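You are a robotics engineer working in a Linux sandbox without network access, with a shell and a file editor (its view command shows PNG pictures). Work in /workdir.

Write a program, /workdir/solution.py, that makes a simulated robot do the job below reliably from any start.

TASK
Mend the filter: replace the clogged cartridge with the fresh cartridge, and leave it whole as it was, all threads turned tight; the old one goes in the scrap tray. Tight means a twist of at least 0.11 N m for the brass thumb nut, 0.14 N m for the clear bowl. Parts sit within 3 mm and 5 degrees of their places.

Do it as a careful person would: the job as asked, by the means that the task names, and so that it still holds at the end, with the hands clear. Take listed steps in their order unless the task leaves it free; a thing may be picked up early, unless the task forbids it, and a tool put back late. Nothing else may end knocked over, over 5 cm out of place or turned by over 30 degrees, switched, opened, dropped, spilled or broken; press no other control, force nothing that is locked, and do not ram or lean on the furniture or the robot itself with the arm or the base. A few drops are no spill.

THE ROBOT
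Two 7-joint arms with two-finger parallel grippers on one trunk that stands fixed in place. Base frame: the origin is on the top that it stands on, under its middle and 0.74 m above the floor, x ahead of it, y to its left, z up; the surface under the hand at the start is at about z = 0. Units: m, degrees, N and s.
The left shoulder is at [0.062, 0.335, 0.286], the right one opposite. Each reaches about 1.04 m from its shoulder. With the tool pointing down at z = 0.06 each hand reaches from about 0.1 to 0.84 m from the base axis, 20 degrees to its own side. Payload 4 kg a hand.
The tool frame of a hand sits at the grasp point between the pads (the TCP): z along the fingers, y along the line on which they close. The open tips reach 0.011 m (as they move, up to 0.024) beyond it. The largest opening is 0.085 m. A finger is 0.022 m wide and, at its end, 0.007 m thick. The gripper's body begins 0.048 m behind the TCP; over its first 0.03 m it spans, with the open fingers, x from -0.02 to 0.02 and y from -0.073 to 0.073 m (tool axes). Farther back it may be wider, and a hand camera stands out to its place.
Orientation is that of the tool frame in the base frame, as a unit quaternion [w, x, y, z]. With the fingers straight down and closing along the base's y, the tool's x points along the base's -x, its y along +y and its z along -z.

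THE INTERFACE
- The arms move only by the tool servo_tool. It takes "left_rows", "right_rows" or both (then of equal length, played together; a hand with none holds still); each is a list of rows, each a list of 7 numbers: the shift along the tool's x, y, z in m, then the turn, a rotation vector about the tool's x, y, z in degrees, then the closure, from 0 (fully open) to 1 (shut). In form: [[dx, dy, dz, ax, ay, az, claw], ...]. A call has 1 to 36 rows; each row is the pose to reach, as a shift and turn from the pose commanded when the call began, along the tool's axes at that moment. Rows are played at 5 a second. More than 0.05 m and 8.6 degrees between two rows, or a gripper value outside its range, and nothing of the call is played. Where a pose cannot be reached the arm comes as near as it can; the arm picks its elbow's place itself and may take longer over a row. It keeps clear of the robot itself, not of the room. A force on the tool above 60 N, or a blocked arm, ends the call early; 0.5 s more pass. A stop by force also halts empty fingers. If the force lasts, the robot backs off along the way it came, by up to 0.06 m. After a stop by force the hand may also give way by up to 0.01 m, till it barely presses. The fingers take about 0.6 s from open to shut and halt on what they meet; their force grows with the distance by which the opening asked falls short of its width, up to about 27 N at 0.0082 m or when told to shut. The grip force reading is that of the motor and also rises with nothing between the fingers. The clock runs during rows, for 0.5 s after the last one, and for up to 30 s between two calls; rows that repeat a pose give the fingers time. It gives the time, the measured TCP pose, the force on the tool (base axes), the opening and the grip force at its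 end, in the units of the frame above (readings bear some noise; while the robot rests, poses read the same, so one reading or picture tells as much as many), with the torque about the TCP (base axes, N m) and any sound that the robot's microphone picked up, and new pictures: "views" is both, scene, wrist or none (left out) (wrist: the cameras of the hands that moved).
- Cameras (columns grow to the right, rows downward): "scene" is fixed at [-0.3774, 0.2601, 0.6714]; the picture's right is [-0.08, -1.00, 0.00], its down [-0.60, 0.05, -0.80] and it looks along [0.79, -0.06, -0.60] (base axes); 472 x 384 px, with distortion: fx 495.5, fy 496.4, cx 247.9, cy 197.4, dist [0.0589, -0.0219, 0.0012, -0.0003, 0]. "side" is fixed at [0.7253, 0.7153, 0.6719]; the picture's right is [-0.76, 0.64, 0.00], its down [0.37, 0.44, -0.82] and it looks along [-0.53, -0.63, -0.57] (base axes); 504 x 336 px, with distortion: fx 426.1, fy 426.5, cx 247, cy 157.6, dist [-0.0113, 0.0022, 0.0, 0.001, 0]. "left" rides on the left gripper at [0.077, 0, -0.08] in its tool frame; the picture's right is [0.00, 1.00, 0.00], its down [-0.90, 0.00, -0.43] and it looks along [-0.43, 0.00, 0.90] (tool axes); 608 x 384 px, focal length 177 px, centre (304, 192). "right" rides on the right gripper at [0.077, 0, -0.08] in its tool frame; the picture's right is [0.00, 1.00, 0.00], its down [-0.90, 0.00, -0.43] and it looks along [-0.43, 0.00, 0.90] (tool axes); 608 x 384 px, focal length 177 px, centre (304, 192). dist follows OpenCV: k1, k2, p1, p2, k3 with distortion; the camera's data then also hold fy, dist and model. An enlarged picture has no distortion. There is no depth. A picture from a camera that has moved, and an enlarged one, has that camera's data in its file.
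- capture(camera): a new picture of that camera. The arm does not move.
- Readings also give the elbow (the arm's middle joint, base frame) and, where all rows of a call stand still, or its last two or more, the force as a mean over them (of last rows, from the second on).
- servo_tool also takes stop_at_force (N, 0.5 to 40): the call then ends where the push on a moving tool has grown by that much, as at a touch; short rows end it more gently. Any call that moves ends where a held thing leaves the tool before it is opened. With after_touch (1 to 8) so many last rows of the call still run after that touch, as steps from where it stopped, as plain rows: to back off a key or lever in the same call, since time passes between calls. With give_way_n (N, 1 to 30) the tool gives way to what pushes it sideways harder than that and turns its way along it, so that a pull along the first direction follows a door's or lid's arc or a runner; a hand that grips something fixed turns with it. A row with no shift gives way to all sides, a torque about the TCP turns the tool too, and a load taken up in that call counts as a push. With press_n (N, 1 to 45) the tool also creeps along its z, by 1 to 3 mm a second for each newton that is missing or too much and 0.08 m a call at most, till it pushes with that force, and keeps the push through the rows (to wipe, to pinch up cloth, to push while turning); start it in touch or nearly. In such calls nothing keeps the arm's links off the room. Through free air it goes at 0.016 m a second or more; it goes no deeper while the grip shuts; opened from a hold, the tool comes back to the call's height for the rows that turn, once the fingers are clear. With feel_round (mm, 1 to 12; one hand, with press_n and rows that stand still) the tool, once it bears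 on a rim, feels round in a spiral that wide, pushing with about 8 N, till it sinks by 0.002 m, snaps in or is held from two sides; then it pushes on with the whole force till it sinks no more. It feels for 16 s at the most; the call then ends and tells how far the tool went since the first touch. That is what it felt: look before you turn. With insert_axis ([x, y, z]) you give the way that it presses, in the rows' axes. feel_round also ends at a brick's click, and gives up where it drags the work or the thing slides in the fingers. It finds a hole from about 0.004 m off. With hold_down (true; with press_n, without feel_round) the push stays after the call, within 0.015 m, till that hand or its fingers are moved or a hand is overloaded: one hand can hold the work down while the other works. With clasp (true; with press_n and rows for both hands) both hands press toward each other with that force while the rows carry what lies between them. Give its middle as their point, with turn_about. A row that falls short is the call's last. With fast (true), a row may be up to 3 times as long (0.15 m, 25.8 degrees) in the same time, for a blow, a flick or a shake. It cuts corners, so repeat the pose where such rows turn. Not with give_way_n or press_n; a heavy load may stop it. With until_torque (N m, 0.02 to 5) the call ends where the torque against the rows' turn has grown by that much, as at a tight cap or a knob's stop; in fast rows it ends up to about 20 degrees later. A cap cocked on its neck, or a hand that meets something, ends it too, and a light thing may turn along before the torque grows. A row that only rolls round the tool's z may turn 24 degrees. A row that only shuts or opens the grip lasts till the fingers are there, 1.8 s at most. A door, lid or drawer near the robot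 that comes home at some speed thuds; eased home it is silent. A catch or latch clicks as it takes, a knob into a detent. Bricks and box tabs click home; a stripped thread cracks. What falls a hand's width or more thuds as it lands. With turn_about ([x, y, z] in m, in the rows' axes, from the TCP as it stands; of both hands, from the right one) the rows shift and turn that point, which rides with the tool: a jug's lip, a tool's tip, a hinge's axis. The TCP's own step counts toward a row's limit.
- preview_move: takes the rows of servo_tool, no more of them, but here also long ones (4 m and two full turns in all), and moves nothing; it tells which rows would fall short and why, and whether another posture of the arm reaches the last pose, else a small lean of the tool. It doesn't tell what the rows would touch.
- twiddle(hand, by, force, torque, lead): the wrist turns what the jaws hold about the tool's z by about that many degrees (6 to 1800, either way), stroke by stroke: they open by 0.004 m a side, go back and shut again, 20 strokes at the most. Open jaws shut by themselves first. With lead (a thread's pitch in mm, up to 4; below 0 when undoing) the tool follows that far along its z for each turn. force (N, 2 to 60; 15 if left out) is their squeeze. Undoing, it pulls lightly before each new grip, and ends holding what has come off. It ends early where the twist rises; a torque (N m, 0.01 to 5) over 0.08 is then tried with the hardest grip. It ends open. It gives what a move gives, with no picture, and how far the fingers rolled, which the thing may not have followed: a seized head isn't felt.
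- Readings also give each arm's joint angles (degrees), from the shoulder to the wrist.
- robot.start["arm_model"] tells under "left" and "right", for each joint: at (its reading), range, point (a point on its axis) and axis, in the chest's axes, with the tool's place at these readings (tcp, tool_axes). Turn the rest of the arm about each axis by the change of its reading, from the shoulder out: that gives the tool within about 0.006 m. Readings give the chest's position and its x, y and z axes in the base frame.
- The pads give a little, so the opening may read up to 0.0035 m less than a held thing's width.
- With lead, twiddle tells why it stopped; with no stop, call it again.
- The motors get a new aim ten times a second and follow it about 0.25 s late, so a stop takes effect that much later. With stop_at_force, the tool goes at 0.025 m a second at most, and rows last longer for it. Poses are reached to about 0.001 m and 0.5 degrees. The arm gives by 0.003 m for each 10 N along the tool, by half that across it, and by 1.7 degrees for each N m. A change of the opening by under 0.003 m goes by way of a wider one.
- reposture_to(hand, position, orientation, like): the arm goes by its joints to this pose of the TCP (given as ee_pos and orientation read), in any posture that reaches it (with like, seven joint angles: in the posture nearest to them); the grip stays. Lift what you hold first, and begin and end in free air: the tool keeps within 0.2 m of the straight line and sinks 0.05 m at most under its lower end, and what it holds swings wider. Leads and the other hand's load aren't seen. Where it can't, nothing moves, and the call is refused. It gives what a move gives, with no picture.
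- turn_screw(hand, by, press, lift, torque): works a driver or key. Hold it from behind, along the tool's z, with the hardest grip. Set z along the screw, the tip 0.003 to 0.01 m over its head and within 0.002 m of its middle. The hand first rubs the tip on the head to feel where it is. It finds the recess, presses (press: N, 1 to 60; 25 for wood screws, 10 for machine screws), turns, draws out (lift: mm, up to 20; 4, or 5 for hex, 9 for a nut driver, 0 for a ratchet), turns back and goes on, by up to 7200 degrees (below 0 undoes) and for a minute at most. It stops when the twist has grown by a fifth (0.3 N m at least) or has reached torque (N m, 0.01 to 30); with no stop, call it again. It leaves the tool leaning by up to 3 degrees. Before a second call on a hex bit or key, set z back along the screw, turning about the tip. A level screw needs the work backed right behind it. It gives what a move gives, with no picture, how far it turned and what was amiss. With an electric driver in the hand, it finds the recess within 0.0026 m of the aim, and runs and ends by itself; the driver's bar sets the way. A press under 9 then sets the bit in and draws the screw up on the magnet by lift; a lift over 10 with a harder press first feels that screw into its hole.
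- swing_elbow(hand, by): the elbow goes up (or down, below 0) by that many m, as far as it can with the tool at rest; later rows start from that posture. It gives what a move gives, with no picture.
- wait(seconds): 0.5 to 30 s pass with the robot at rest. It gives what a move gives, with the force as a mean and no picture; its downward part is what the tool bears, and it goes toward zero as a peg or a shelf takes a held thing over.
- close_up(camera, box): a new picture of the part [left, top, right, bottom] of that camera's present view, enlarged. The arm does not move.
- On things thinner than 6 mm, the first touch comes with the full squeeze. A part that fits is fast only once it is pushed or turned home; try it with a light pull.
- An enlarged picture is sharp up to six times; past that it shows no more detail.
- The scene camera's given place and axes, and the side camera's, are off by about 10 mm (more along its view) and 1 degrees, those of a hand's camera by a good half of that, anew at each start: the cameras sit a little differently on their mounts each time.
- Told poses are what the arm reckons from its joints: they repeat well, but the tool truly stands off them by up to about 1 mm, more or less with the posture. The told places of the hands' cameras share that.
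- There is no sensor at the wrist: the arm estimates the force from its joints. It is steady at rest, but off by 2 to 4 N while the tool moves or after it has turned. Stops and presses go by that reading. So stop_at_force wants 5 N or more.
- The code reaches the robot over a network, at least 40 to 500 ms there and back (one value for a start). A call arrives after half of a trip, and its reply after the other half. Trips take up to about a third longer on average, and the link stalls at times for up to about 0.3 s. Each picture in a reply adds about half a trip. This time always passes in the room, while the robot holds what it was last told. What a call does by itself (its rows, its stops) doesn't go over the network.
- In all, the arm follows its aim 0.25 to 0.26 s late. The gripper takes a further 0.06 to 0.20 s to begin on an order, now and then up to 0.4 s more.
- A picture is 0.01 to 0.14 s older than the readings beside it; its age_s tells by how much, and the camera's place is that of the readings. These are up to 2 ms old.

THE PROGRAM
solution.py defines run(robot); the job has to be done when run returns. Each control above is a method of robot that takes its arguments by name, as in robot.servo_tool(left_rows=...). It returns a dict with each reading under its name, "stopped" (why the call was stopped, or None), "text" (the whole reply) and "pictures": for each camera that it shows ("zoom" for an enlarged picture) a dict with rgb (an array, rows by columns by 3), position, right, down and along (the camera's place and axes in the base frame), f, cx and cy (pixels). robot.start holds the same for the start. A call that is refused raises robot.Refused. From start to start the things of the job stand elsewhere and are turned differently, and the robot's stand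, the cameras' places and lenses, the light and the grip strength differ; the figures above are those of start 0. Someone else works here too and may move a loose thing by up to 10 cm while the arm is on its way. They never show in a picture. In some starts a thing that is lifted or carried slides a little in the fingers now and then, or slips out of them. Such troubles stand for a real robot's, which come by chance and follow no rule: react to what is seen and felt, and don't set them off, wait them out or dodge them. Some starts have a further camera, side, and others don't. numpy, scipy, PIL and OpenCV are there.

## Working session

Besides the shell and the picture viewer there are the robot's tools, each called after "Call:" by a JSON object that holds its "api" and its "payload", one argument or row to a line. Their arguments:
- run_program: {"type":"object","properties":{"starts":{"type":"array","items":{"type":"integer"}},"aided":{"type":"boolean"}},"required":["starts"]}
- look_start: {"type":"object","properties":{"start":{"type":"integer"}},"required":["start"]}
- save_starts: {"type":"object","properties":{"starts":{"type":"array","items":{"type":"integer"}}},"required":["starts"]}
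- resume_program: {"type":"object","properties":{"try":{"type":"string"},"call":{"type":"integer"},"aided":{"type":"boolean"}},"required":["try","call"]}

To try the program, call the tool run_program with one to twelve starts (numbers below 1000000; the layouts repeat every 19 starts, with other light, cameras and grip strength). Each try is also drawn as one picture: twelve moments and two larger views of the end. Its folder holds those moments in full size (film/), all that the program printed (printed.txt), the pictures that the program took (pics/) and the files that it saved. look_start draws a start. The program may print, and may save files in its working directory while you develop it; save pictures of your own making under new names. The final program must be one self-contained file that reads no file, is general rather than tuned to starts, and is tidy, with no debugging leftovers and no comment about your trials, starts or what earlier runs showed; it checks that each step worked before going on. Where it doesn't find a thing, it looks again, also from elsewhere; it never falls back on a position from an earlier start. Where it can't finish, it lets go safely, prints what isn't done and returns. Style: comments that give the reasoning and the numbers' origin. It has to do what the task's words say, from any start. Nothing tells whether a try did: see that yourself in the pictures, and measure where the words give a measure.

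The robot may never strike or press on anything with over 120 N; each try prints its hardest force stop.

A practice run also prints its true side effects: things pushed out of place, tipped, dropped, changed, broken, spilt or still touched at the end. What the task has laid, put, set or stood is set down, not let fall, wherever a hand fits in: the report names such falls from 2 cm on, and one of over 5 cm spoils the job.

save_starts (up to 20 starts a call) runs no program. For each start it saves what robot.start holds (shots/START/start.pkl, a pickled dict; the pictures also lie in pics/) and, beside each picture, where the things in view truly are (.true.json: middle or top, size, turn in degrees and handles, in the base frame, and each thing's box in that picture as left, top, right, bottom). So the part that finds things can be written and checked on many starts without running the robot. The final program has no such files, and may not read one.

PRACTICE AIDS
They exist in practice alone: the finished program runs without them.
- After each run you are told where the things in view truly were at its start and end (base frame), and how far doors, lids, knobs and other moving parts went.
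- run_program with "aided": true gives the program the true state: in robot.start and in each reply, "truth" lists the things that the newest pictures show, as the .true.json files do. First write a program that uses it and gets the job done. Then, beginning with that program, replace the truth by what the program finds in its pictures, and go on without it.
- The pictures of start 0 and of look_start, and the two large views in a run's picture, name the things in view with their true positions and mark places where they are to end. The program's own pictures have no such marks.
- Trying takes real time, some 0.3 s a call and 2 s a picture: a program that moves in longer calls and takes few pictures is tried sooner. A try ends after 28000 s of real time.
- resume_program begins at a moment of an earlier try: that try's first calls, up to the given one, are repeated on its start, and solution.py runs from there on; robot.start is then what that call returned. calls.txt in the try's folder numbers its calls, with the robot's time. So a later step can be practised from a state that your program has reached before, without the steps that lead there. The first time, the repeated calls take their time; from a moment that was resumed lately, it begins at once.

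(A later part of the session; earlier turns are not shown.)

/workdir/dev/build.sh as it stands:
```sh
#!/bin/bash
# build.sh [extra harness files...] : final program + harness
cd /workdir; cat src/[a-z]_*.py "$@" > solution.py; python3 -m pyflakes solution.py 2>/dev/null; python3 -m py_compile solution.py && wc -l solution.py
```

Call:
{"api": "run_program", "payload": {
  "starts": [2000,2001,2002,2003,2004,2005,2006,2007,2008,2009,2010,2011]
}}

```text
start 2000: the program ran to its end; ended at 632 s after 265 calls; force stops 0; side effects: none; picture: runs/027_start2000/film.png
truly, at the start (base frame, m): fresh cartridge middle [0.209, 0.018, 0.026], turned 164.0 degrees; brass thumb nut middle [0.305, 0.11, 0.106], turned -90.0 degrees; clear bowl middle [0.305, 0.11, 0.087], turned -90.0 degrees; clogged cartridge middle [0.305, 0.11, 0.072], turned -90.0 degrees; scrap tray top [0.315, 0.36, 0.004], turned -90.0 degrees; leaflet middle [0.556, 0.244, 0.133], turned -98.0 degrees; scrap tray middle [0.315, 0.36, 0.02], turned -90.0 degrees
truly, at the end (base frame, m): fresh cartridge middle [0.305, 0.111, 0.072], turned 164.0 degrees; brass thumb nut middle [0.305, 0.11, 0.106], turned 151.0 degrees; clear bowl middle [0.305, 0.11, 0.087], turned 2.0 degrees; clogged cartridge middle [0.317, 0.361, 0.03], turned -105.0 degrees; scrap tray top [0.315, 0.36, 0.004], turned -90.0 degrees; leaflet middle [0.556, 0.244, 0.133], turned -98.0 degrees; scrap tray middle [0.315, 0.36, 0.02], turned -90.0 degrees
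The filter is mended: fresh cartridge in, nut and bowl tight, old cartridge in the tray.

start 2001: the program ran to its end; ended at 679 s after 285 calls; force stops 0; side effects: none; picture: runs/027_start2001/film.png
truly, at the start (base frame, m): fresh cartridge middle [0.203, -0.184, 0.026], turned -60.0 degrees; brass thumb nut middle [0.205, 0.11, 0.106], turned -90.0 degrees; clear bowl middle [0.205, 0.11, 0.087], turned -90.0 degrees; clogged cartridge middle [0.205, 0.11, 0.072], turned -90.0 degrees; scrap tray top [0.215, 0.36, 0.004], turned -90.0 degrees; leaflet middle [0.467, 0.041, 0.133], turned -75.0 degrees; scrap tray middle [0.215, 0.36, 0.02], turned -90.0 degrees
truly, at the end (base frame, m): fresh cartridge middle [0.206, 0.109, 0.072], turned -59.0 degrees; brass thumb nut middle [0.205, 0.11, 0.106], turned 154.0 degrees; clear bowl middle [0.205, 0.11, 0.087], turned 11.0 degrees; clogged cartridge middle [0.214, 0.344, 0.03], turned -95.0 degrees; scrap tray top [0.215, 0.36, 0.004], turned -90.0 degrees; leaflet middle [0.467, 0.041, 0.133], turned -75.0 degrees; scrap tray middle [0.215, 0.36, 0.02], turned -90.0 degrees
The filter is mended: fresh cartridge in, nut and bowl tight, old cartridge in the tray.

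start 2002: the program ran to its end; ended at 674 s after 317 calls; force stops 0; side effects: none; picture: runs/027_start2002/film.png
truly, at the start (base frame, m): fresh cartridge middle [0.037, 0.081, 0.026], turned 135.0 degrees; brass thumb nut middle [0.223, 0.074, 0.106], turned -135.0 degrees; clear bowl middle [0.223, 0.074, 0.087], turned -135.0 degrees; clogged cartridge middle [0.223, 0.074, 0.072], turned -135.0 degrees; scrap tray top [0.407, 0.244, 0.004], turned -135.0 degrees; leaflet middle [0.418, -0.106, 0.133], turned -137.0 degrees; scrap tray middle [0.407, 0.244, 0.02], turned -135.0 degrees
truly, at the end (base frame, m): fresh cartridge middle [0.222, 0.073, 0.072], turned 172.0 degrees; brass thumb nut middle [0.223, 0.074, 0.106], turned 74.0 degrees; clear bowl middle [0.223, 0.074, 0.087], turned -45.0 degrees; clogged cartridge middle [0.411, 0.244, 0.03], turned -70.0 degrees; scrap tray top [0.407, 0.244, 0.004], turned -135.0 degrees; leaflet middle [0.418, -0.106, 0.133], turned -137.0 degrees; scrap tray middle [0.407, 0.244, 0.02], turned -135.0 degrees
The filter is mended: fresh cartridge in, nut and bowl tight, old cartridge in the tray.

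start 2003: the program ran to its end; ended at 610 s after 268 calls; force stops 0; side effects: none; picture: runs/027_start2003/film.png
truly, at the start (base frame, m): fresh cartridge middle [0.172, 0.0, 0.026], turned 101.0 degrees; brass thumb nut middle [0.305, 0.11, 0.106], turned -90.0 degrees; clear bowl middle [0.305, 0.11, 0.087], turned -90.0 degrees; clogged cartridge middle [0.305, 0.11, 0.072], turned -90.0 degrees; scrap tray top [0.315, 0.36, 0.004], turned -90.0 degrees; leaflet middle [0.552, 0.039, 0.133], turned -96.0 degrees; scrap tray middle [0.315, 0.36, 0.02], turned -90.0 degrees
truly, at the end (base frame, m): fresh cartridge middle [0.305, 0.11, 0.072], turned 92.0 degrees; brass thumb nut middle [0.305, 0.11, 0.106], turned 172.0 degrees; clear bowl middle [0.305, 0.11, 0.087], turned 1.0 degrees; clogged cartridge middle [0.315, 0.363, 0.03], turned -105.0 degrees; scrap tray top [0.315, 0.36, 0.004], turned -90.0 degrees; leaflet middle [0.552, 0.039, 0.133], turned -96.0 degrees; scrap tray middle [0.315, 0.36, 0.02], turned -90.0 degrees
The filter is mended: fresh cartridge in, nut and bowl tight, old cartridge in the tray.

start 2004: the program ran to its end; ended at 878 s after 401 calls; force stops 0; side effects: none; picture: runs/027_start2004/film.png
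truly, at the start (base frame, m): fresh cartridge middle [0.308, -0.252, 0.026], turned -67.0 degrees; brass thumb nut middle [0.205, -0.09, 0.106], turned -90.0 degrees; clear bowl middle [0.205, -0.09, 0.087], turned -90.0 degrees; clogged cartridge middle [0.205, -0.09, 0.072], turned -90.0 degrees; scrap tray top [0.215, 0.16, 0.004], turned -90.0 degrees; leaflet middle [0.495, -0.002, 0.133], turned -91.0 degrees
truly, at the end (base frame, m): fresh cartridge middle [0.205, -0.09, 0.072], turned -59.0 degrees; brass thumb nut middle [0.205, -0.09, 0.106], turned -84.0 degrees; clear bowl middle [0.205, -0.09, 0.087], turned 19.0 degrees; clogged cartridge middle [0.207, 0.165, 0.03], turned -69.0 degrees; scrap tray top [0.213, 0.178, 0.004], turned -98.0 degrees; leaflet middle [0.495, -0.002, 0.133], turned -91.0 degrees; scrap tray middle [0.213, 0.178, 0.02], turned -98.0 degrees
take off the brass thumb nut: it slipped out of the fingers
take off the brass thumb nut: it slipped out of the fingers
put the fresh cartridge on the filter: it is no longer where it was
The filter is mended: fresh cartridge in, nut and bowl tight, old cartridge in the tray.

start 2005: the program ran to its end; ended at 576 s after 265 calls; force stops 0; side effects: none; picture: runs/027_start2005/film.png
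truly, at the start (base frame, m): fresh cartridge middle [0.379, 0.105, 0.026], turned 180.0 degrees; brass thumb nut middle [0.305, 0.11, 0.106], turned -90.0 degrees; clear bowl middle [0.305, 0.11, 0.087], turned -90.0 degrees; clogged cartridge middle [0.305, 0.11, 0.072], turned -90.0 degrees; scrap tray top [0.315, 0.36, 0.004], turned -90.0 degrees; leaflet middle [0.566, 0.023, 0.133], turned -83.0 degrees; scrap tray middle [0.315, 0.36, 0.02], turned -90.0 degrees
truly, at the end (base frame, m): fresh cartridge middle [0.305, 0.111, 0.072], turned 80.0 degrees; brass thumb nut middle [0.305, 0.11, 0.106], turned 159.0 degrees; clear bowl middle [0.305, 0.11, 0.087], turned 1.0 degrees; clogged cartridge middle [0.313, 0.362, 0.03], turned -109.0 degrees; scrap tray top [0.315, 0.359, 0.004], turned -90.0 degrees; leaflet middle [0.566, 0.023, 0.133], turned -83.0 degrees; scrap tray middle [0.315, 0.359, 0.02], turned -90.0 degrees
The filter is mended: fresh cartridge in, nut and bowl tight, old cartridge in the tray.

start 2006: the program ran to its end; ended at 732 s after 284 calls; force stops 0; side effects: none; picture: runs/027_start2006/film.png
truly, at the start (base frame, m): fresh cartridge middle [0.042, -0.136, 0.026], turned -179.0 degrees; brass thumb nut middle [0.223, 0.074, 0.106], turned -135.0 degrees; clear bowl middle [0.223, 0.074, 0.087], turned -135.0 degrees; clogged cartridge middle [0.223, 0.074, 0.072], turned -135.0 degrees; scrap tray top [0.407, 0.244, 0.004], turned -135.0 degrees; leaflet middle [0.401, -0.093, 0.133], turned -126.0 degrees; scrap tray middle [0.407, 0.244, 0.02], turned -135.0 degrees
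truly, at the end (base frame, m): fresh cartridge middle [0.223, 0.073, 0.072], turned 170.0 degrees; brass thumb nut middle [0.223, 0.074, 0.106], turned 94.0 degrees; clear bowl middle [0.223, 0.074, 0.087], turned -45.0 degrees; clogged cartridge middle [0.41, 0.243, 0.03], turned -70.0 degrees; scrap tray top [0.407, 0.244, 0.004], turned -135.0 degrees; leaflet middle [0.401, -0.093, 0.133], turned -126.0 degrees; scrap tray middle [0.407, 0.244, 0.02], turned -135.0 degrees
The filter is mended: fresh cartridge in, nut and bowl tight, old cartridge in the tray.

start 2007: the program ran to its end; ended at 1541 s after 1072 calls; force stops 0; side effects: none; picture: runs/027_start2007/film.png
truly, at the start (base frame, m): fresh cartridge middle [0.215, 0.195, 0.026], turned -156.0 degrees; brass thumb nut middle [0.223, 0.074, 0.106], turned -135.0 degrees; clear bowl middle [0.223, 0.074, 0.087], turned -135.0 degrees; clogged cartridge middle [0.223, 0.074, 0.072], turned -135.0 degrees; scrap tray top [0.407, 0.244, 0.004], turned -135.0 degrees; leaflet middle [0.426, -0.101, 0.133], turned -121.0 degrees; scrap tray middle [0.407, 0.244, 0.02], turned -135.0 degrees
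truly, at the end (base frame, m): fresh cartridge middle [0.223, 0.073, 0.072], turned 172.0 degrees; brass thumb nut middle [0.223, 0.074, 0.106], turned -63.0 degrees; clear bowl middle [0.223, 0.074, 0.087], turned -65.0 degrees; clogged cartridge middle [0.416, 0.222, 0.03], turned -113.0 degrees; scrap tray top [0.407, 0.244, 0.004], turned -135.0 degrees; leaflet middle [0.426, -0.101, 0.133], turned -121.0 degrees; scrap tray middle [0.407, 0.244, 0.02], turned -135.0 degrees
put the clogged cartridge in the scrap tray: it slipped out of the fingers
put the clogged cartridge in the scrap tray: the arm cannot get there
put the fresh cartridge on the filter: it is no longer where it was
screw the brass thumb nut tight: it slipped out of the fingers
screw the brass thumb nut tight: it slipped out of the fingers
screw the brass thumb nut tight: the arm fell short of its aim
screw the brass thumb nut tight: the arm cannot get there
screw the brass thumb nut tight: it slipped out of the fingers
screw the brass thumb nut tight: it slipped out of the fingers
screw the brass thumb nut tight: it has turned in the fingers
The filter is mended: fresh cartridge in, nut and bowl tight, old cartridge in the tray.

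start 2008: the program ran to its end; ended at 633 s after 303 calls; force stops 0; side effects: none; picture: runs/027_start2008/film.png
truly, at the start (base frame, m): fresh cartridge middle [0.158, -0.007, 0.026], turned 30.0 degrees; brass thumb nut middle [0.223, 0.074, 0.106], turned -135.0 degrees; clear bowl middle [0.223, 0.074, 0.087], turned -135.0 degrees; clogged cartridge middle [0.223, 0.074, 0.072], turned -135.0 degrees; scrap tray top [0.407, 0.244, 0.004], turned -135.0 degrees; leaflet middle [0.415, -0.028, 0.133], turned -138.0 degrees; scrap tray middle [0.407, 0.244, 0.02], turned -135.0 degrees
truly, at the end (base frame, m): fresh cartridge middle [0.223, 0.074, 0.072], turned 57.0 degrees; brass thumb nut middle [0.223, 0.074, 0.106], turned 132.0 degrees; clear bowl middle [0.223, 0.074, 0.087], turned -44.0 degrees; clogged cartridge middle [0.41, 0.245, 0.03], turned -140.0 degrees; scrap tray top [0.407, 0.244, 0.004], turned -135.0 degrees; leaflet middle [0.415, -0.028, 0.133], turned -138.0 degrees; scrap tray middle [0.407, 0.244, 0.02], turned -135.0 degrees
take off the brass thumb nut: it slipped out of the fingers
The filter is mended: fresh cartridge in, nut and bowl tight, old cartridge in the tray.

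start 2009: the program ran to its end; ended at 829 s after 346 calls; force stops 0; side effects: none; picture: runs/027_start2009/film.png
truly, at the start (base frame, m): fresh cartridge middle [0.084, -0.089, 0.026], turned 3.0 degrees; brass thumb nut middle [0.205, 0.11, 0.106], turned -90.0 degrees; clear bowl middle [0.205, 0.11, 0.087], turned -90.0 degrees; clogged cartridge middle [0.205, 0.11, 0.072], turned -90.0 degrees; scrap tray top [0.215, 0.36, 0.004], turned -90.0 degrees; leaflet middle [0.486, -0.004, 0.133], turned -92.0 degrees; scrap tray middle [0.215, 0.36, 0.02], turned -90.0 degrees
truly, at the end (base frame, m): fresh cartridge middle [0.204, 0.109, 0.072], turned -25.0 degrees; brass thumb nut middle [0.205, 0.11, 0.106], turned 127.0 degrees; clear bowl middle [0.205, 0.11, 0.087], turned 2.0 degrees; clogged cartridge middle [0.215, 0.345, 0.03], turned -94.0 degrees; scrap tray top [0.215, 0.36, 0.004], turned -90.0 degrees; leaflet middle [0.486, -0.004, 0.133], turned -92.0 degrees; scrap tray middle [0.215, 0.36, 0.02], turned -90.0 degrees
put the fresh cartridge on the filter: it is no longer where it was
The filter is mended: fresh cartridge in, nut and bowl tight, old cartridge in the tray.

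start 2010: the program ran to its end; ended at 770 s after 304 calls; force stops 0; side effects: none; picture: runs/027_start2010/film.png
truly, at the start (base frame, m): fresh cartridge middle [0.226, -0.046, 0.026], turned -144.0 degrees; brass thumb nut middle [0.305, 0.11, 0.106], turned -90.0 degrees; clear bowl middle [0.305, 0.11, 0.087], turned -90.0 degrees; clogged cartridge middle [0.305, 0.11, 0.072], turned -90.0 degrees; scrap tray top [0.315, 0.36, 0.004], turned -90.0 degrees; leaflet middle [0.556, 0.12, 0.133], turned -84.0 degrees; scrap tray middle [0.315, 0.36, 0.02], turned -90.0 degrees
truly, at the end (base frame, m): fresh cartridge middle [0.305, 0.109, 0.072], turned -143.0 degrees; brass thumb nut middle [0.305, 0.11, 0.106], turned 69.0 degrees; clear bowl middle [0.305, 0.11, 0.087], turned 1.0 degrees; clogged cartridge middle [0.316, 0.366, 0.03], turned -109.0 degrees; scrap tray top [0.315, 0.359, 0.004], turned -90.0 degrees; leaflet middle [0.556, 0.12, 0.133], turned -84.0 degrees; scrap tray middle [0.315, 0.359, 0.02], turned -90.0 degrees
screw the brass thumb nut tight: its thread did not take
screw the brass thumb nut tight: it slipped out of the fingers
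The filter is mended: fresh cartridge in, nut and bowl tight, old cartridge in the tray.

start 2011: the program ran to its end; ended at 749 s after 304 calls; force stops 0; side effects: none; picture: runs/027_start2011/film.png
truly, at the start (base frame, m): fresh cartridge middle [0.366, -0.168, 0.026], turned 112.0 degrees; brass thumb nut middle [0.305, 0.11, 0.106], turned -90.0 degrees; clear bowl middle [0.305, 0.11, 0.087], turned -90.0 degrees; clogged cartridge middle [0.305, 0.11, 0.072], turned -90.0 degrees; scrap tray top [0.315, 0.36, 0.004], turned -90.0 degrees; leaflet middle [0.534, 0.012, 0.133], turned -87.0 degrees; scrap tray middle [0.315, 0.36, 0.02], turned -90.0 degrees
truly, at the end (base frame, m): fresh cartridge middle [0.304, 0.109, 0.072], turned 62.0 degrees; brass thumb nut middle [0.305, 0.11, 0.106], turned 148.0 degrees; clear bowl middle [0.305, 0.11, 0.087], turned 1.0 degrees; clogged cartridge middle [0.325, 0.365, 0.03], turned -110.0 degrees; scrap tray top [0.315, 0.36, 0.004], turned -90.0 degrees; leaflet middle [0.534, 0.012, 0.133], turned -87.0 degrees; scrap tray middle [0.315, 0.36, 0.02], turned -90.0 degrees
screw the brass thumb nut tight: it is no longer where it was
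The filter is mended: fresh cartridge in, nut and bowl tight, old cartridge in the tray.
```

View /workdir/runs/027_start2007/film.png

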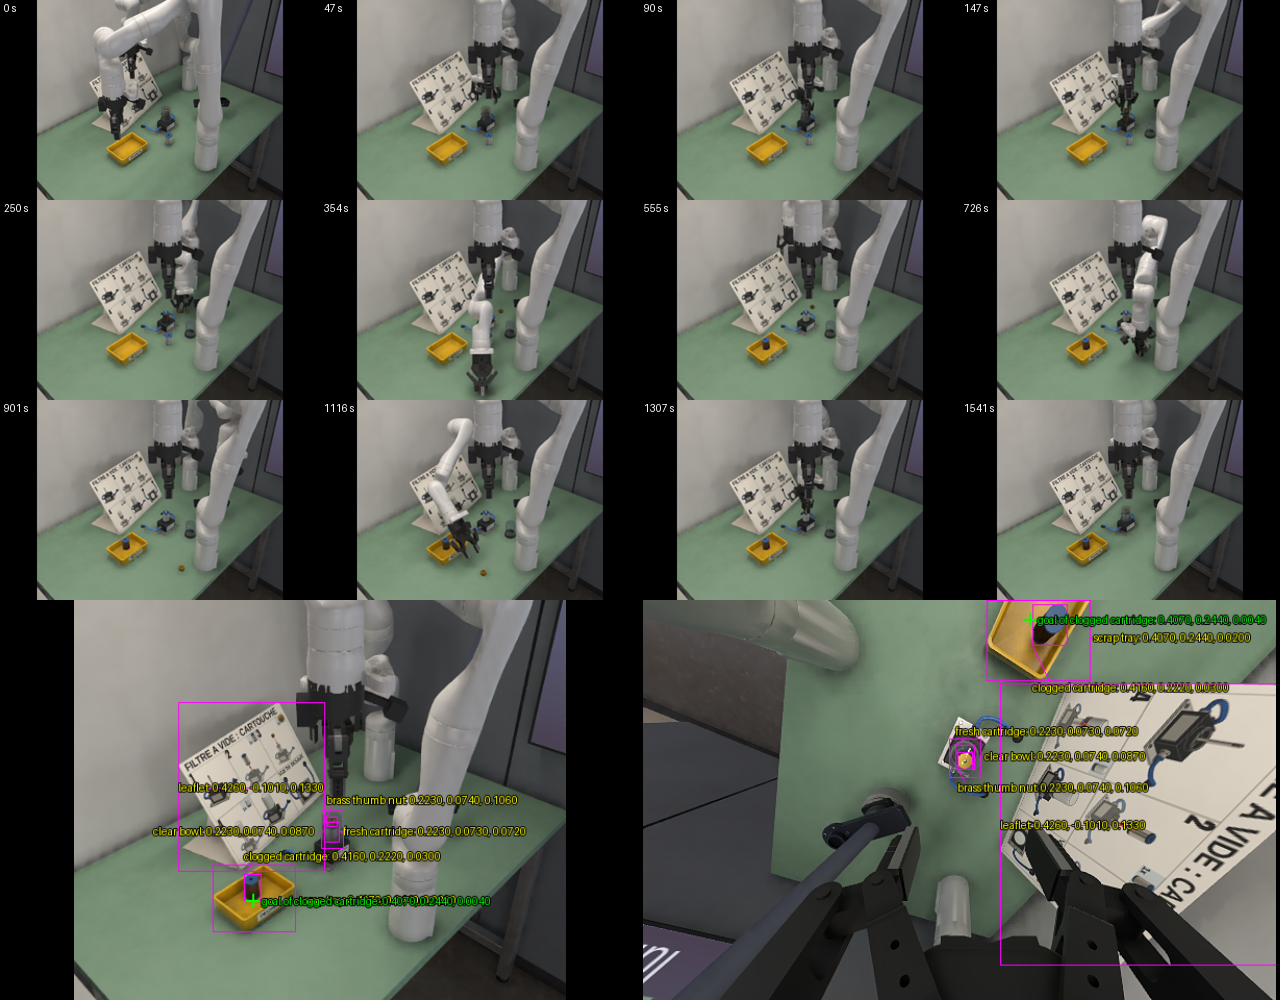

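View /workdir/runs/027_start2004/film.png

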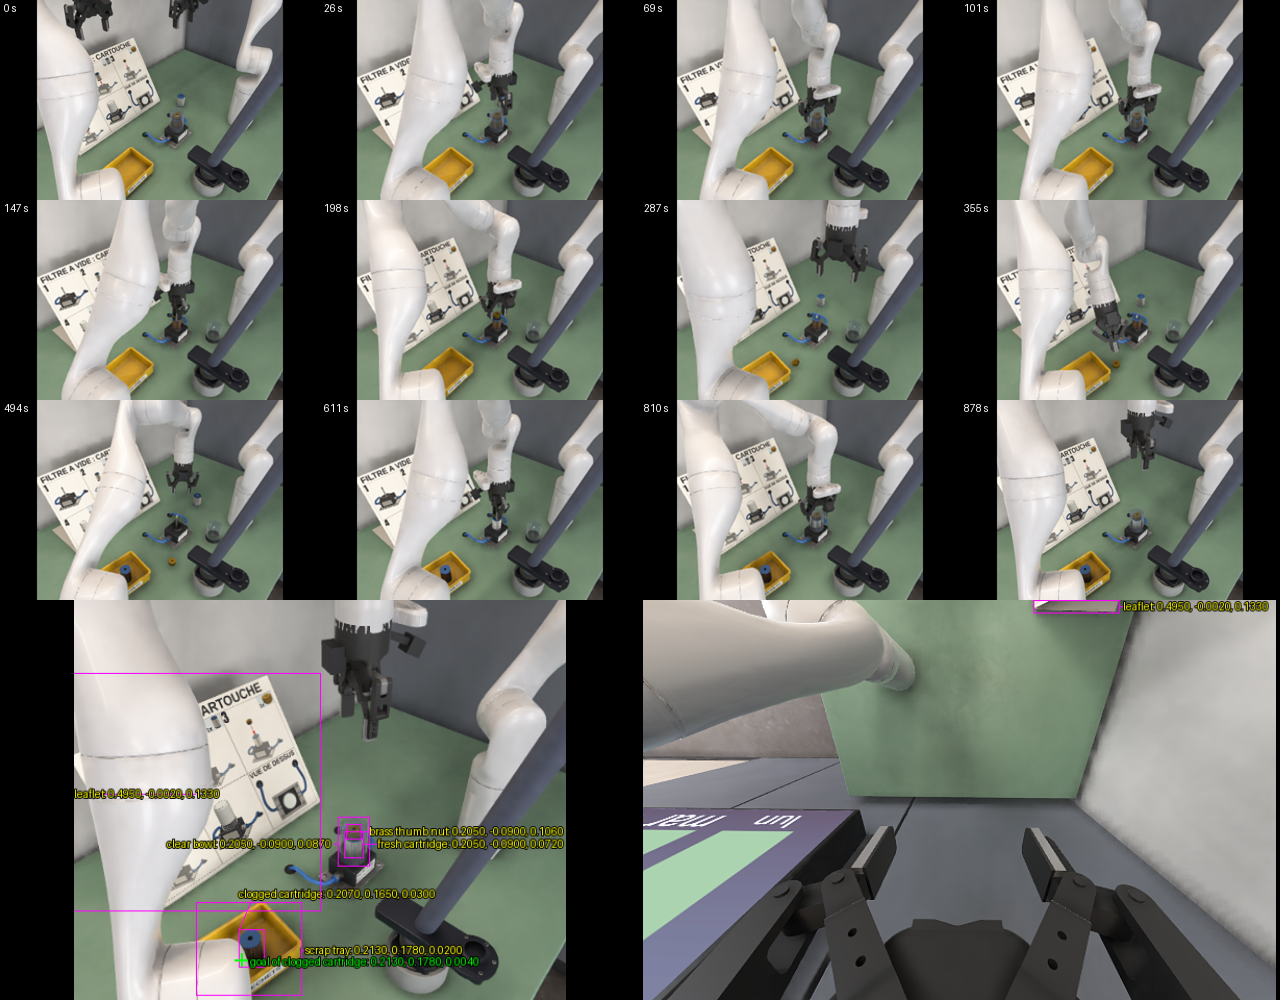

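```bash
cd /workdir; for s in 2000 2001 2004 2007; do echo "== $s"; ls runs/027_start$s; grep -i twiddle runs/027_start$s/calls.txt | cut -c1-260; done
```

```text
== 2000
calls.txt
film
film.png
pics
printed.txt
solution.py
223 508.8 s twiddle
224 520.4 s twiddle
262 616.0 s twiddle
263 628.1 s twiddle
== 2001
calls.txt
film
film.png
pics
printed.txt
solution.py
243 553.7 s twiddle
244 565.7 s twiddle
282 662.6 s twiddle
283 674.9 s twiddle
== 2004
calls.txt
film
film.png
pics
printed.txt
solution.py
360 753.4 s twiddle
361 765.5 s twiddle
398 861.4 s twiddle
399 873.9 s twiddle
== 2007
calls.txt
film
film.png
pics
printed.txt
solution.py
1022 1415.2 s twiddle
1023 1427.7 s twiddle
1069 1525.1 s twiddle
1070 1536.8 s twiddle
```

```bash
cd /workdir && cat > solution.py <<'EOF'
def run(robot):
    hand = min(("left", "right"), key=lambda h: robot.start[f"{h}_ee_pos"][2])
    def show():
        for t in robot.capture(camera=hand).get("truth", []):
            if "bowl" in str(t):
                print(t)
    show()
    r = robot.twiddle(hand=hand, by=90, lead=3, force=25, torque=0.2)
    print(r["stopped"], "| rolled", r["fingers rolled"])
    show()
EOF
```

```text
(no output)
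```

Call:
{"api": "resume_program", "payload": {
  "try": "027_start2001",
  "call": 283,
  "aided": true
}}

```text
start 2001: the program ran to its end; ended at 688 s after 3 calls; force stops 0; side effects: none; picture: runs/028_start2001/film.png
truly, at the start (base frame, m): fresh cartridge middle [0.203, -0.184, 0.026], turned -60.0 degrees; brass thumb nut middle [0.205, 0.11, 0.106], turned -90.0 degrees; clear bowl middle [0.205, 0.11, 0.087], turned -90.0 degrees; clogged cartridge middle [0.205, 0.11, 0.072], turned -90.0 degrees; scrap tray top [0.215, 0.36, 0.004], turned -90.0 degrees; leaflet middle [0.467, 0.041, 0.133], turned -75.0 degrees; scrap tray middle [0.215, 0.36, 0.02], turned -90.0 degrees
truly, at the end (base frame, m): fresh cartridge middle [0.206, 0.109, 0.072], turned -59.0 degrees; brass thumb nut middle [0.205, 0.11, 0.106], turned 154.0 degrees; clear bowl middle [0.205, 0.11, 0.087], turned 12.0 degrees; clogged cartridge middle [0.214, 0.344, 0.03], turned -95.0 degrees; scrap tray top [0.215, 0.36, 0.004], turned -90.0 degrees; leaflet middle [0.467, 0.041, 0.133], turned -75.0 degrees; scrap tray middle [0.215, 0.36, 0.02], turned -90.0 degrees
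{'name': 'clear bowl', 'centre': [0.205, 0.11, 0.087], 'size': [0.055, 0.055, 0.081], 'yaw': 11.0, 'tilt': 0, 'foot_top_z': [0.046, 0.127]}
the twist at the wrist rose to the torque asked for | rolled 1.0
{'name': 'clear bowl', 'centre': [0.205, 0.11, 0.087], 'size': [0.055, 0.055, 0.081], 'yaw': 12.0, 'tilt': 0, 'foot_top_z': [0.046, 0.127]}
```

Call:
{"api": "resume_program", "payload": {
  "try": "027_start2004",
  "call": 399,
  "aided": true
}}

```text
start 2004: the program ran to its end; ended at 887 s after 3 calls; force stops 0; side effects: none; picture: runs/029_start2004/film.png
truly, at the start (base frame, m): fresh cartridge middle [0.308, -0.252, 0.026], turned -67.0 degrees; brass thumb nut middle [0.205, -0.09, 0.106], turned -90.0 degrees; clear bowl middle [0.205, -0.09, 0.087], turned -90.0 degrees; clogged cartridge middle [0.205, -0.09, 0.072], turned -90.0 degrees; scrap tray top [0.215, 0.16, 0.004], turned -90.0 degrees; leaflet middle [0.495, -0.002, 0.133], turned -91.0 degrees
truly, at the end (base frame, m): fresh cartridge middle [0.205, -0.09, 0.072], turned -59.0 degrees; brass thumb nut middle [0.205, -0.09, 0.106], turned -84.0 degrees; clear bowl middle [0.205, -0.09, 0.087], turned 21.0 degrees; clogged cartridge middle [0.207, 0.165, 0.03], turned -69.0 degrees; scrap tray top [0.213, 0.178, 0.004], turned -98.0 degrees; scrap tray middle [0.213, 0.178, 0.02], turned -98.0 degrees; leaflet middle [0.495, -0.002, 0.133], turned -91.0 degrees
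{'name': 'clear bowl', 'centre': [0.205, -0.09, 0.087], 'size': [0.055, 0.055, 0.081], 'yaw': 19.0, 'tilt': 0, 'foot_top_z': [0.046, 0.127]}
the twist at the wrist rose to the torque asked for | rolled 1.0
{'name': 'clear bowl', 'centre': [0.205, -0.09, 0.087], 'size': [0.055, 0.055, 0.081], 'yaw': 21.0, 'tilt': 0, 'foot_top_z': [0.046, 0.127]}
```

Call:
{"api": "resume_program", "payload": {
  "try": "027_start2007",
  "call": 1070,
  "aided": true
}}

```text
start 2007: the program ran to its end; ended at 1549 s after 3 calls; force stops 0; side effects: none; picture: runs/030_start2007/film.png
truly, at the start (base frame, m): fresh cartridge middle [0.215, 0.195, 0.026], turned -156.0 degrees; brass thumb nut middle [0.223, 0.074, 0.106], turned -135.0 degrees; clear bowl middle [0.223, 0.074, 0.087], turned -135.0 degrees; clogged cartridge middle [0.223, 0.074, 0.072], turned -135.0 degrees; scrap tray top [0.407, 0.244, 0.004], turned -135.0 degrees; leaflet middle [0.426, -0.101, 0.133], turned -121.0 degrees; scrap tray middle [0.407, 0.244, 0.02], turned -135.0 degrees
truly, at the end (base frame, m): fresh cartridge middle [0.223, 0.073, 0.072], turned 172.0 degrees; brass thumb nut middle [0.223, 0.074, 0.106], turned -63.0 degrees; clear bowl middle [0.223, 0.074, 0.087], turned -63.0 degrees; clogged cartridge middle [0.416, 0.222, 0.03], turned -113.0 degrees; scrap tray top [0.407, 0.244, 0.004], turned -135.0 degrees; leaflet middle [0.426, -0.101, 0.133], turned -121.0 degrees; scrap tray middle [0.407, 0.244, 0.02], turned -135.0 degrees
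{'name': 'clear bowl', 'centre': [0.223, 0.074, 0.087], 'size': [0.055, 0.055, 0.081], 'yaw': -65.0, 'tilt': 0, 'foot_top_z': [0.046, 0.127]}
the twist at the wrist rose to the torque asked for | rolled 1.0
{'name': 'clear bowl', 'centre': [0.223, 0.074, 0.087], 'size': [0.055, 0.055, 0.081], 'yaw': -63.0, 'tilt': 0, 'foot_top_z': [0.046, 0.127]}
```

```bash
cd /workdir && dev/build.sh && md5sum solution.py dev/solution_v5.py runs/027_start2011/solution.py && for d in runs/024_start* runs/027_start*; do echo "$d: $(grep -v 'is mended' $d/printed.txt | grep -v '^truly' | cut -c1-110 | tr '\n' '|')"; done
```

```text
1516 solution.py
af73b8e821cfae9e63d2815c5da1f259  solution.py
af73b8e821cfae9e63d2815c5da1f259  dev/solution_v5.py
af73b8e821cfae9e63d2815c5da1f259  runs/027_start2011/solution.py
runs/024_start100: 
runs/024_start101: 
runs/024_start102: 
runs/024_start103: screw the brass thumb nut tight: it is no longer where it was|
runs/024_start104: 
runs/024_start105: take off the brass thumb nut: it slipped out of the fingers|Stopped: the brass thumb nut is nowhere to be seen. Not done: take off the brass thumb nut; put the clogged ca|
runs/024_start106: take off the brass thumb nut: it has turned in the fingers|
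runs/024_start107: 
runs/024_start108: 
runs/024_start109: 
runs/024_start110: take off the clear bowl: it did not come to rest on the table|screw the brass thumb nut tight: it is no longer where it was|
runs/024_start111: 
runs/027_start2000: 
runs/027_start2001: 
runs/027_start2002: 
runs/027_start2003: 
runs/027_start2004: take off the brass thumb nut: it slipped out of the fingers|take off the brass thumb nut: it slipped out of the fingers|put the fresh cartridge on the filter: it is no longer where it was|
runs/027_start2005: 
runs/027_start2006: 
runs/027_start2007: put the clogged cartridge in the scrap tray: it slipped out of the fingers|put the clogged cartridge in the scrap tray: the arm cannot get there|put the fresh cartridge on the filter: it is no longer where it was|screw the brass thumb nut tight: it slipped out of the fingers|screw the brass thumb nut tight: it slipped out of the fingers|screw the brass thumb nut tight: the arm fell short of its aim|screw the brass thumb nut tight: the arm cannot get there|screw the brass thumb nut tight: it slipped out of the fingers|screw the brass thumb nut tight: it slipped out of the fingers|screw the brass thumb nut tight: it has turned in the fingers|
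runs/027_start2008: take off the brass thumb nut: it slipped out of the fingers|
runs/027_start2009: put the fresh cartridge on the filter: it is no longer where it was|
runs/027_start2010: screw the brass thumb nut tight: its thread did not take|screw the brass thumb nut tight: it slipped out of the fingers|
runs/027_start2011: screw the brass thumb nut tight: it is no longer where it was|
```

```bash
cd /workdir && cat > solution.py <<'EOF'
def run(robot):
    hand = min(("left", "right"), key=lambda h: robot.start[f"{h}_ee_pos"][2])
    def show():
        for t in robot.capture(camera=hand).get("truth", []):
            if "nut" in str(t):
                print(t)
    show()
    for torque in (0.14, 0.3):
        r = robot.twiddle(hand=hand, by=90, lead=1, force=25, torque=torque)
        print(torque, r["stopped"], "| rolled", r["fingers rolled"])
        show()
EOF
```

```text
(no output)
```

Call:
{"api": "resume_program", "payload": {
  "try": "027_start2001",
  "call": 244,
  "aided": true
}}

```text
start 2001: the program ran to its end; ended at 597 s after 5 calls; force stops 0; side effects: none; picture: runs/031_start2001/film.png
truly, at the start (base frame, m): fresh cartridge middle [0.203, -0.184, 0.026], turned -60.0 degrees; brass thumb nut middle [0.205, 0.11, 0.106], turned -90.0 degrees; clear bowl middle [0.205, 0.11, 0.087], turned -90.0 degrees; clogged cartridge middle [0.205, 0.11, 0.072], turned -90.0 degrees; scrap tray top [0.215, 0.36, 0.004], turned -90.0 degrees; leaflet middle [0.467, 0.041, 0.133], turned -75.0 degrees; scrap tray middle [0.215, 0.36, 0.02], turned -90.0 degrees
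truly, at the end (base frame, m): fresh cartridge middle [0.206, 0.109, 0.072], turned -59.0 degrees; brass thumb nut middle [0.205, 0.11, 0.106], turned 152.0 degrees; clear bowl middle [0.15, -0.04, 0.041], turned -126.0 degrees; clogged cartridge middle [0.214, 0.344, 0.03], turned -95.0 degrees; scrap tray top [0.215, 0.36, 0.004], turned -90.0 degrees; leaflet middle [0.467, 0.041, 0.133], turned -75.0 degrees; scrap tray middle [0.215, 0.36, 0.02], turned -90.0 degrees
{'name': 'brass thumb nut', 'centre': [0.205, 0.11, 0.106], 'size': [0.026, 0.026, 0.016], 'yaw': 154.0, 'tilt': 0, 'foot_top_z': [0.098, 0.114]}
0.14 the twist at the wrist rose to the torque asked for | rolled 0.0
{'name': 'brass thumb nut', 'centre': [0.205, 0.11, 0.106], 'size': [0.026, 0.026, 0.016], 'yaw': 154.0, 'tilt': 0, 'foot_top_z': [0.098, 0.114]}
0.3 None | rolled 90.0
{'name': 'brass thumb nut', 'centre': [0.205, 0.11, 0.106], 'size': [0.026, 0.026, 0.016], 'yaw': 152.0, 'tilt': 0, 'foot_top_z': [0.098, 0.114]}
```

Call:
{"api": "resume_program", "payload": {
  "try": "027_start2004",
  "call": 361,
  "aided": true
}}

```text
start 2004: the program ran to its end; ended at 791 s after 5 calls; force stops 0; side effects: none; picture: runs/032_start2004/film.png
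truly, at the start (base frame, m): fresh cartridge middle [0.308, -0.252, 0.026], turned -67.0 degrees; brass thumb nut middle [0.205, -0.09, 0.106], turned -90.0 degrees; clear bowl middle [0.205, -0.09, 0.087], turned -90.0 degrees; clogged cartridge middle [0.205, -0.09, 0.072], turned -90.0 degrees; scrap tray top [0.215, 0.16, 0.004], turned -90.0 degrees; leaflet middle [0.495, -0.002, 0.133], turned -91.0 degrees
truly, at the end (base frame, m): fresh cartridge middle [0.205, -0.09, 0.072], turned -59.0 degrees; brass thumb nut middle [0.205, -0.09, 0.106], turned -89.0 degrees; clear bowl middle [0.09, -0.174, 0.041], turned -103.0 degrees; clogged cartridge middle [0.207, 0.165, 0.03], turned -69.0 degrees; scrap tray top [0.213, 0.178, 0.004], turned -98.0 degrees; scrap tray middle [0.213, 0.178, 0.02], turned -98.0 degrees; leaflet middle [0.495, -0.002, 0.133], turned -91.0 degrees
{'name': 'brass thumb nut', 'centre': [0.205, -0.09, 0.106], 'size': [0.026, 0.026, 0.016], 'yaw': -84.0, 'tilt': 0, 'foot_top_z': [0.098, 0.114]}
0.14 the twist at the wrist rose to the torque asked for | rolled 0.0
{'name': 'brass thumb nut', 'centre': [0.205, -0.09, 0.106], 'size': [0.026, 0.026, 0.016], 'yaw': -85.0, 'tilt': 0, 'foot_top_z': [0.098, 0.114]}
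0.3 the twist at the wrist rose to the torque asked for | rolled 2.0
{'name': 'brass thumb nut', 'centre': [0.205, -0.09, 0.106], 'size': [0.026, 0.026, 0.016], 'yaw': -89.0, 'tilt': 0, 'foot_top_z': [0.098, 0.114]}
```

```bash
cd /workdir && dev/build.sh && md5sum solution.py runs/027_start2011/solution.py && tail -9 solution.py
```

```text
1516 solution.py
af73b8e821cfae9e63d2815c5da1f259  solution.py
af73b8e821cfae9e63d2815c5da1f259  runs/027_start2011/solution.py

def run(robot):
    job = Job(robot)
    try:
        job.work()
        print("The filter is mended: fresh cartridge in, nut and bowl tight, old cartridge in the tray.")
    except Exception as reason:  # Stuck as a rule; whatever it is, the hand still has to come away
        print(f"Stopped: {reason}. Not done: {'; '.join(title for title, _, _ in job.to_do)}.")
    job.withdraw()
```

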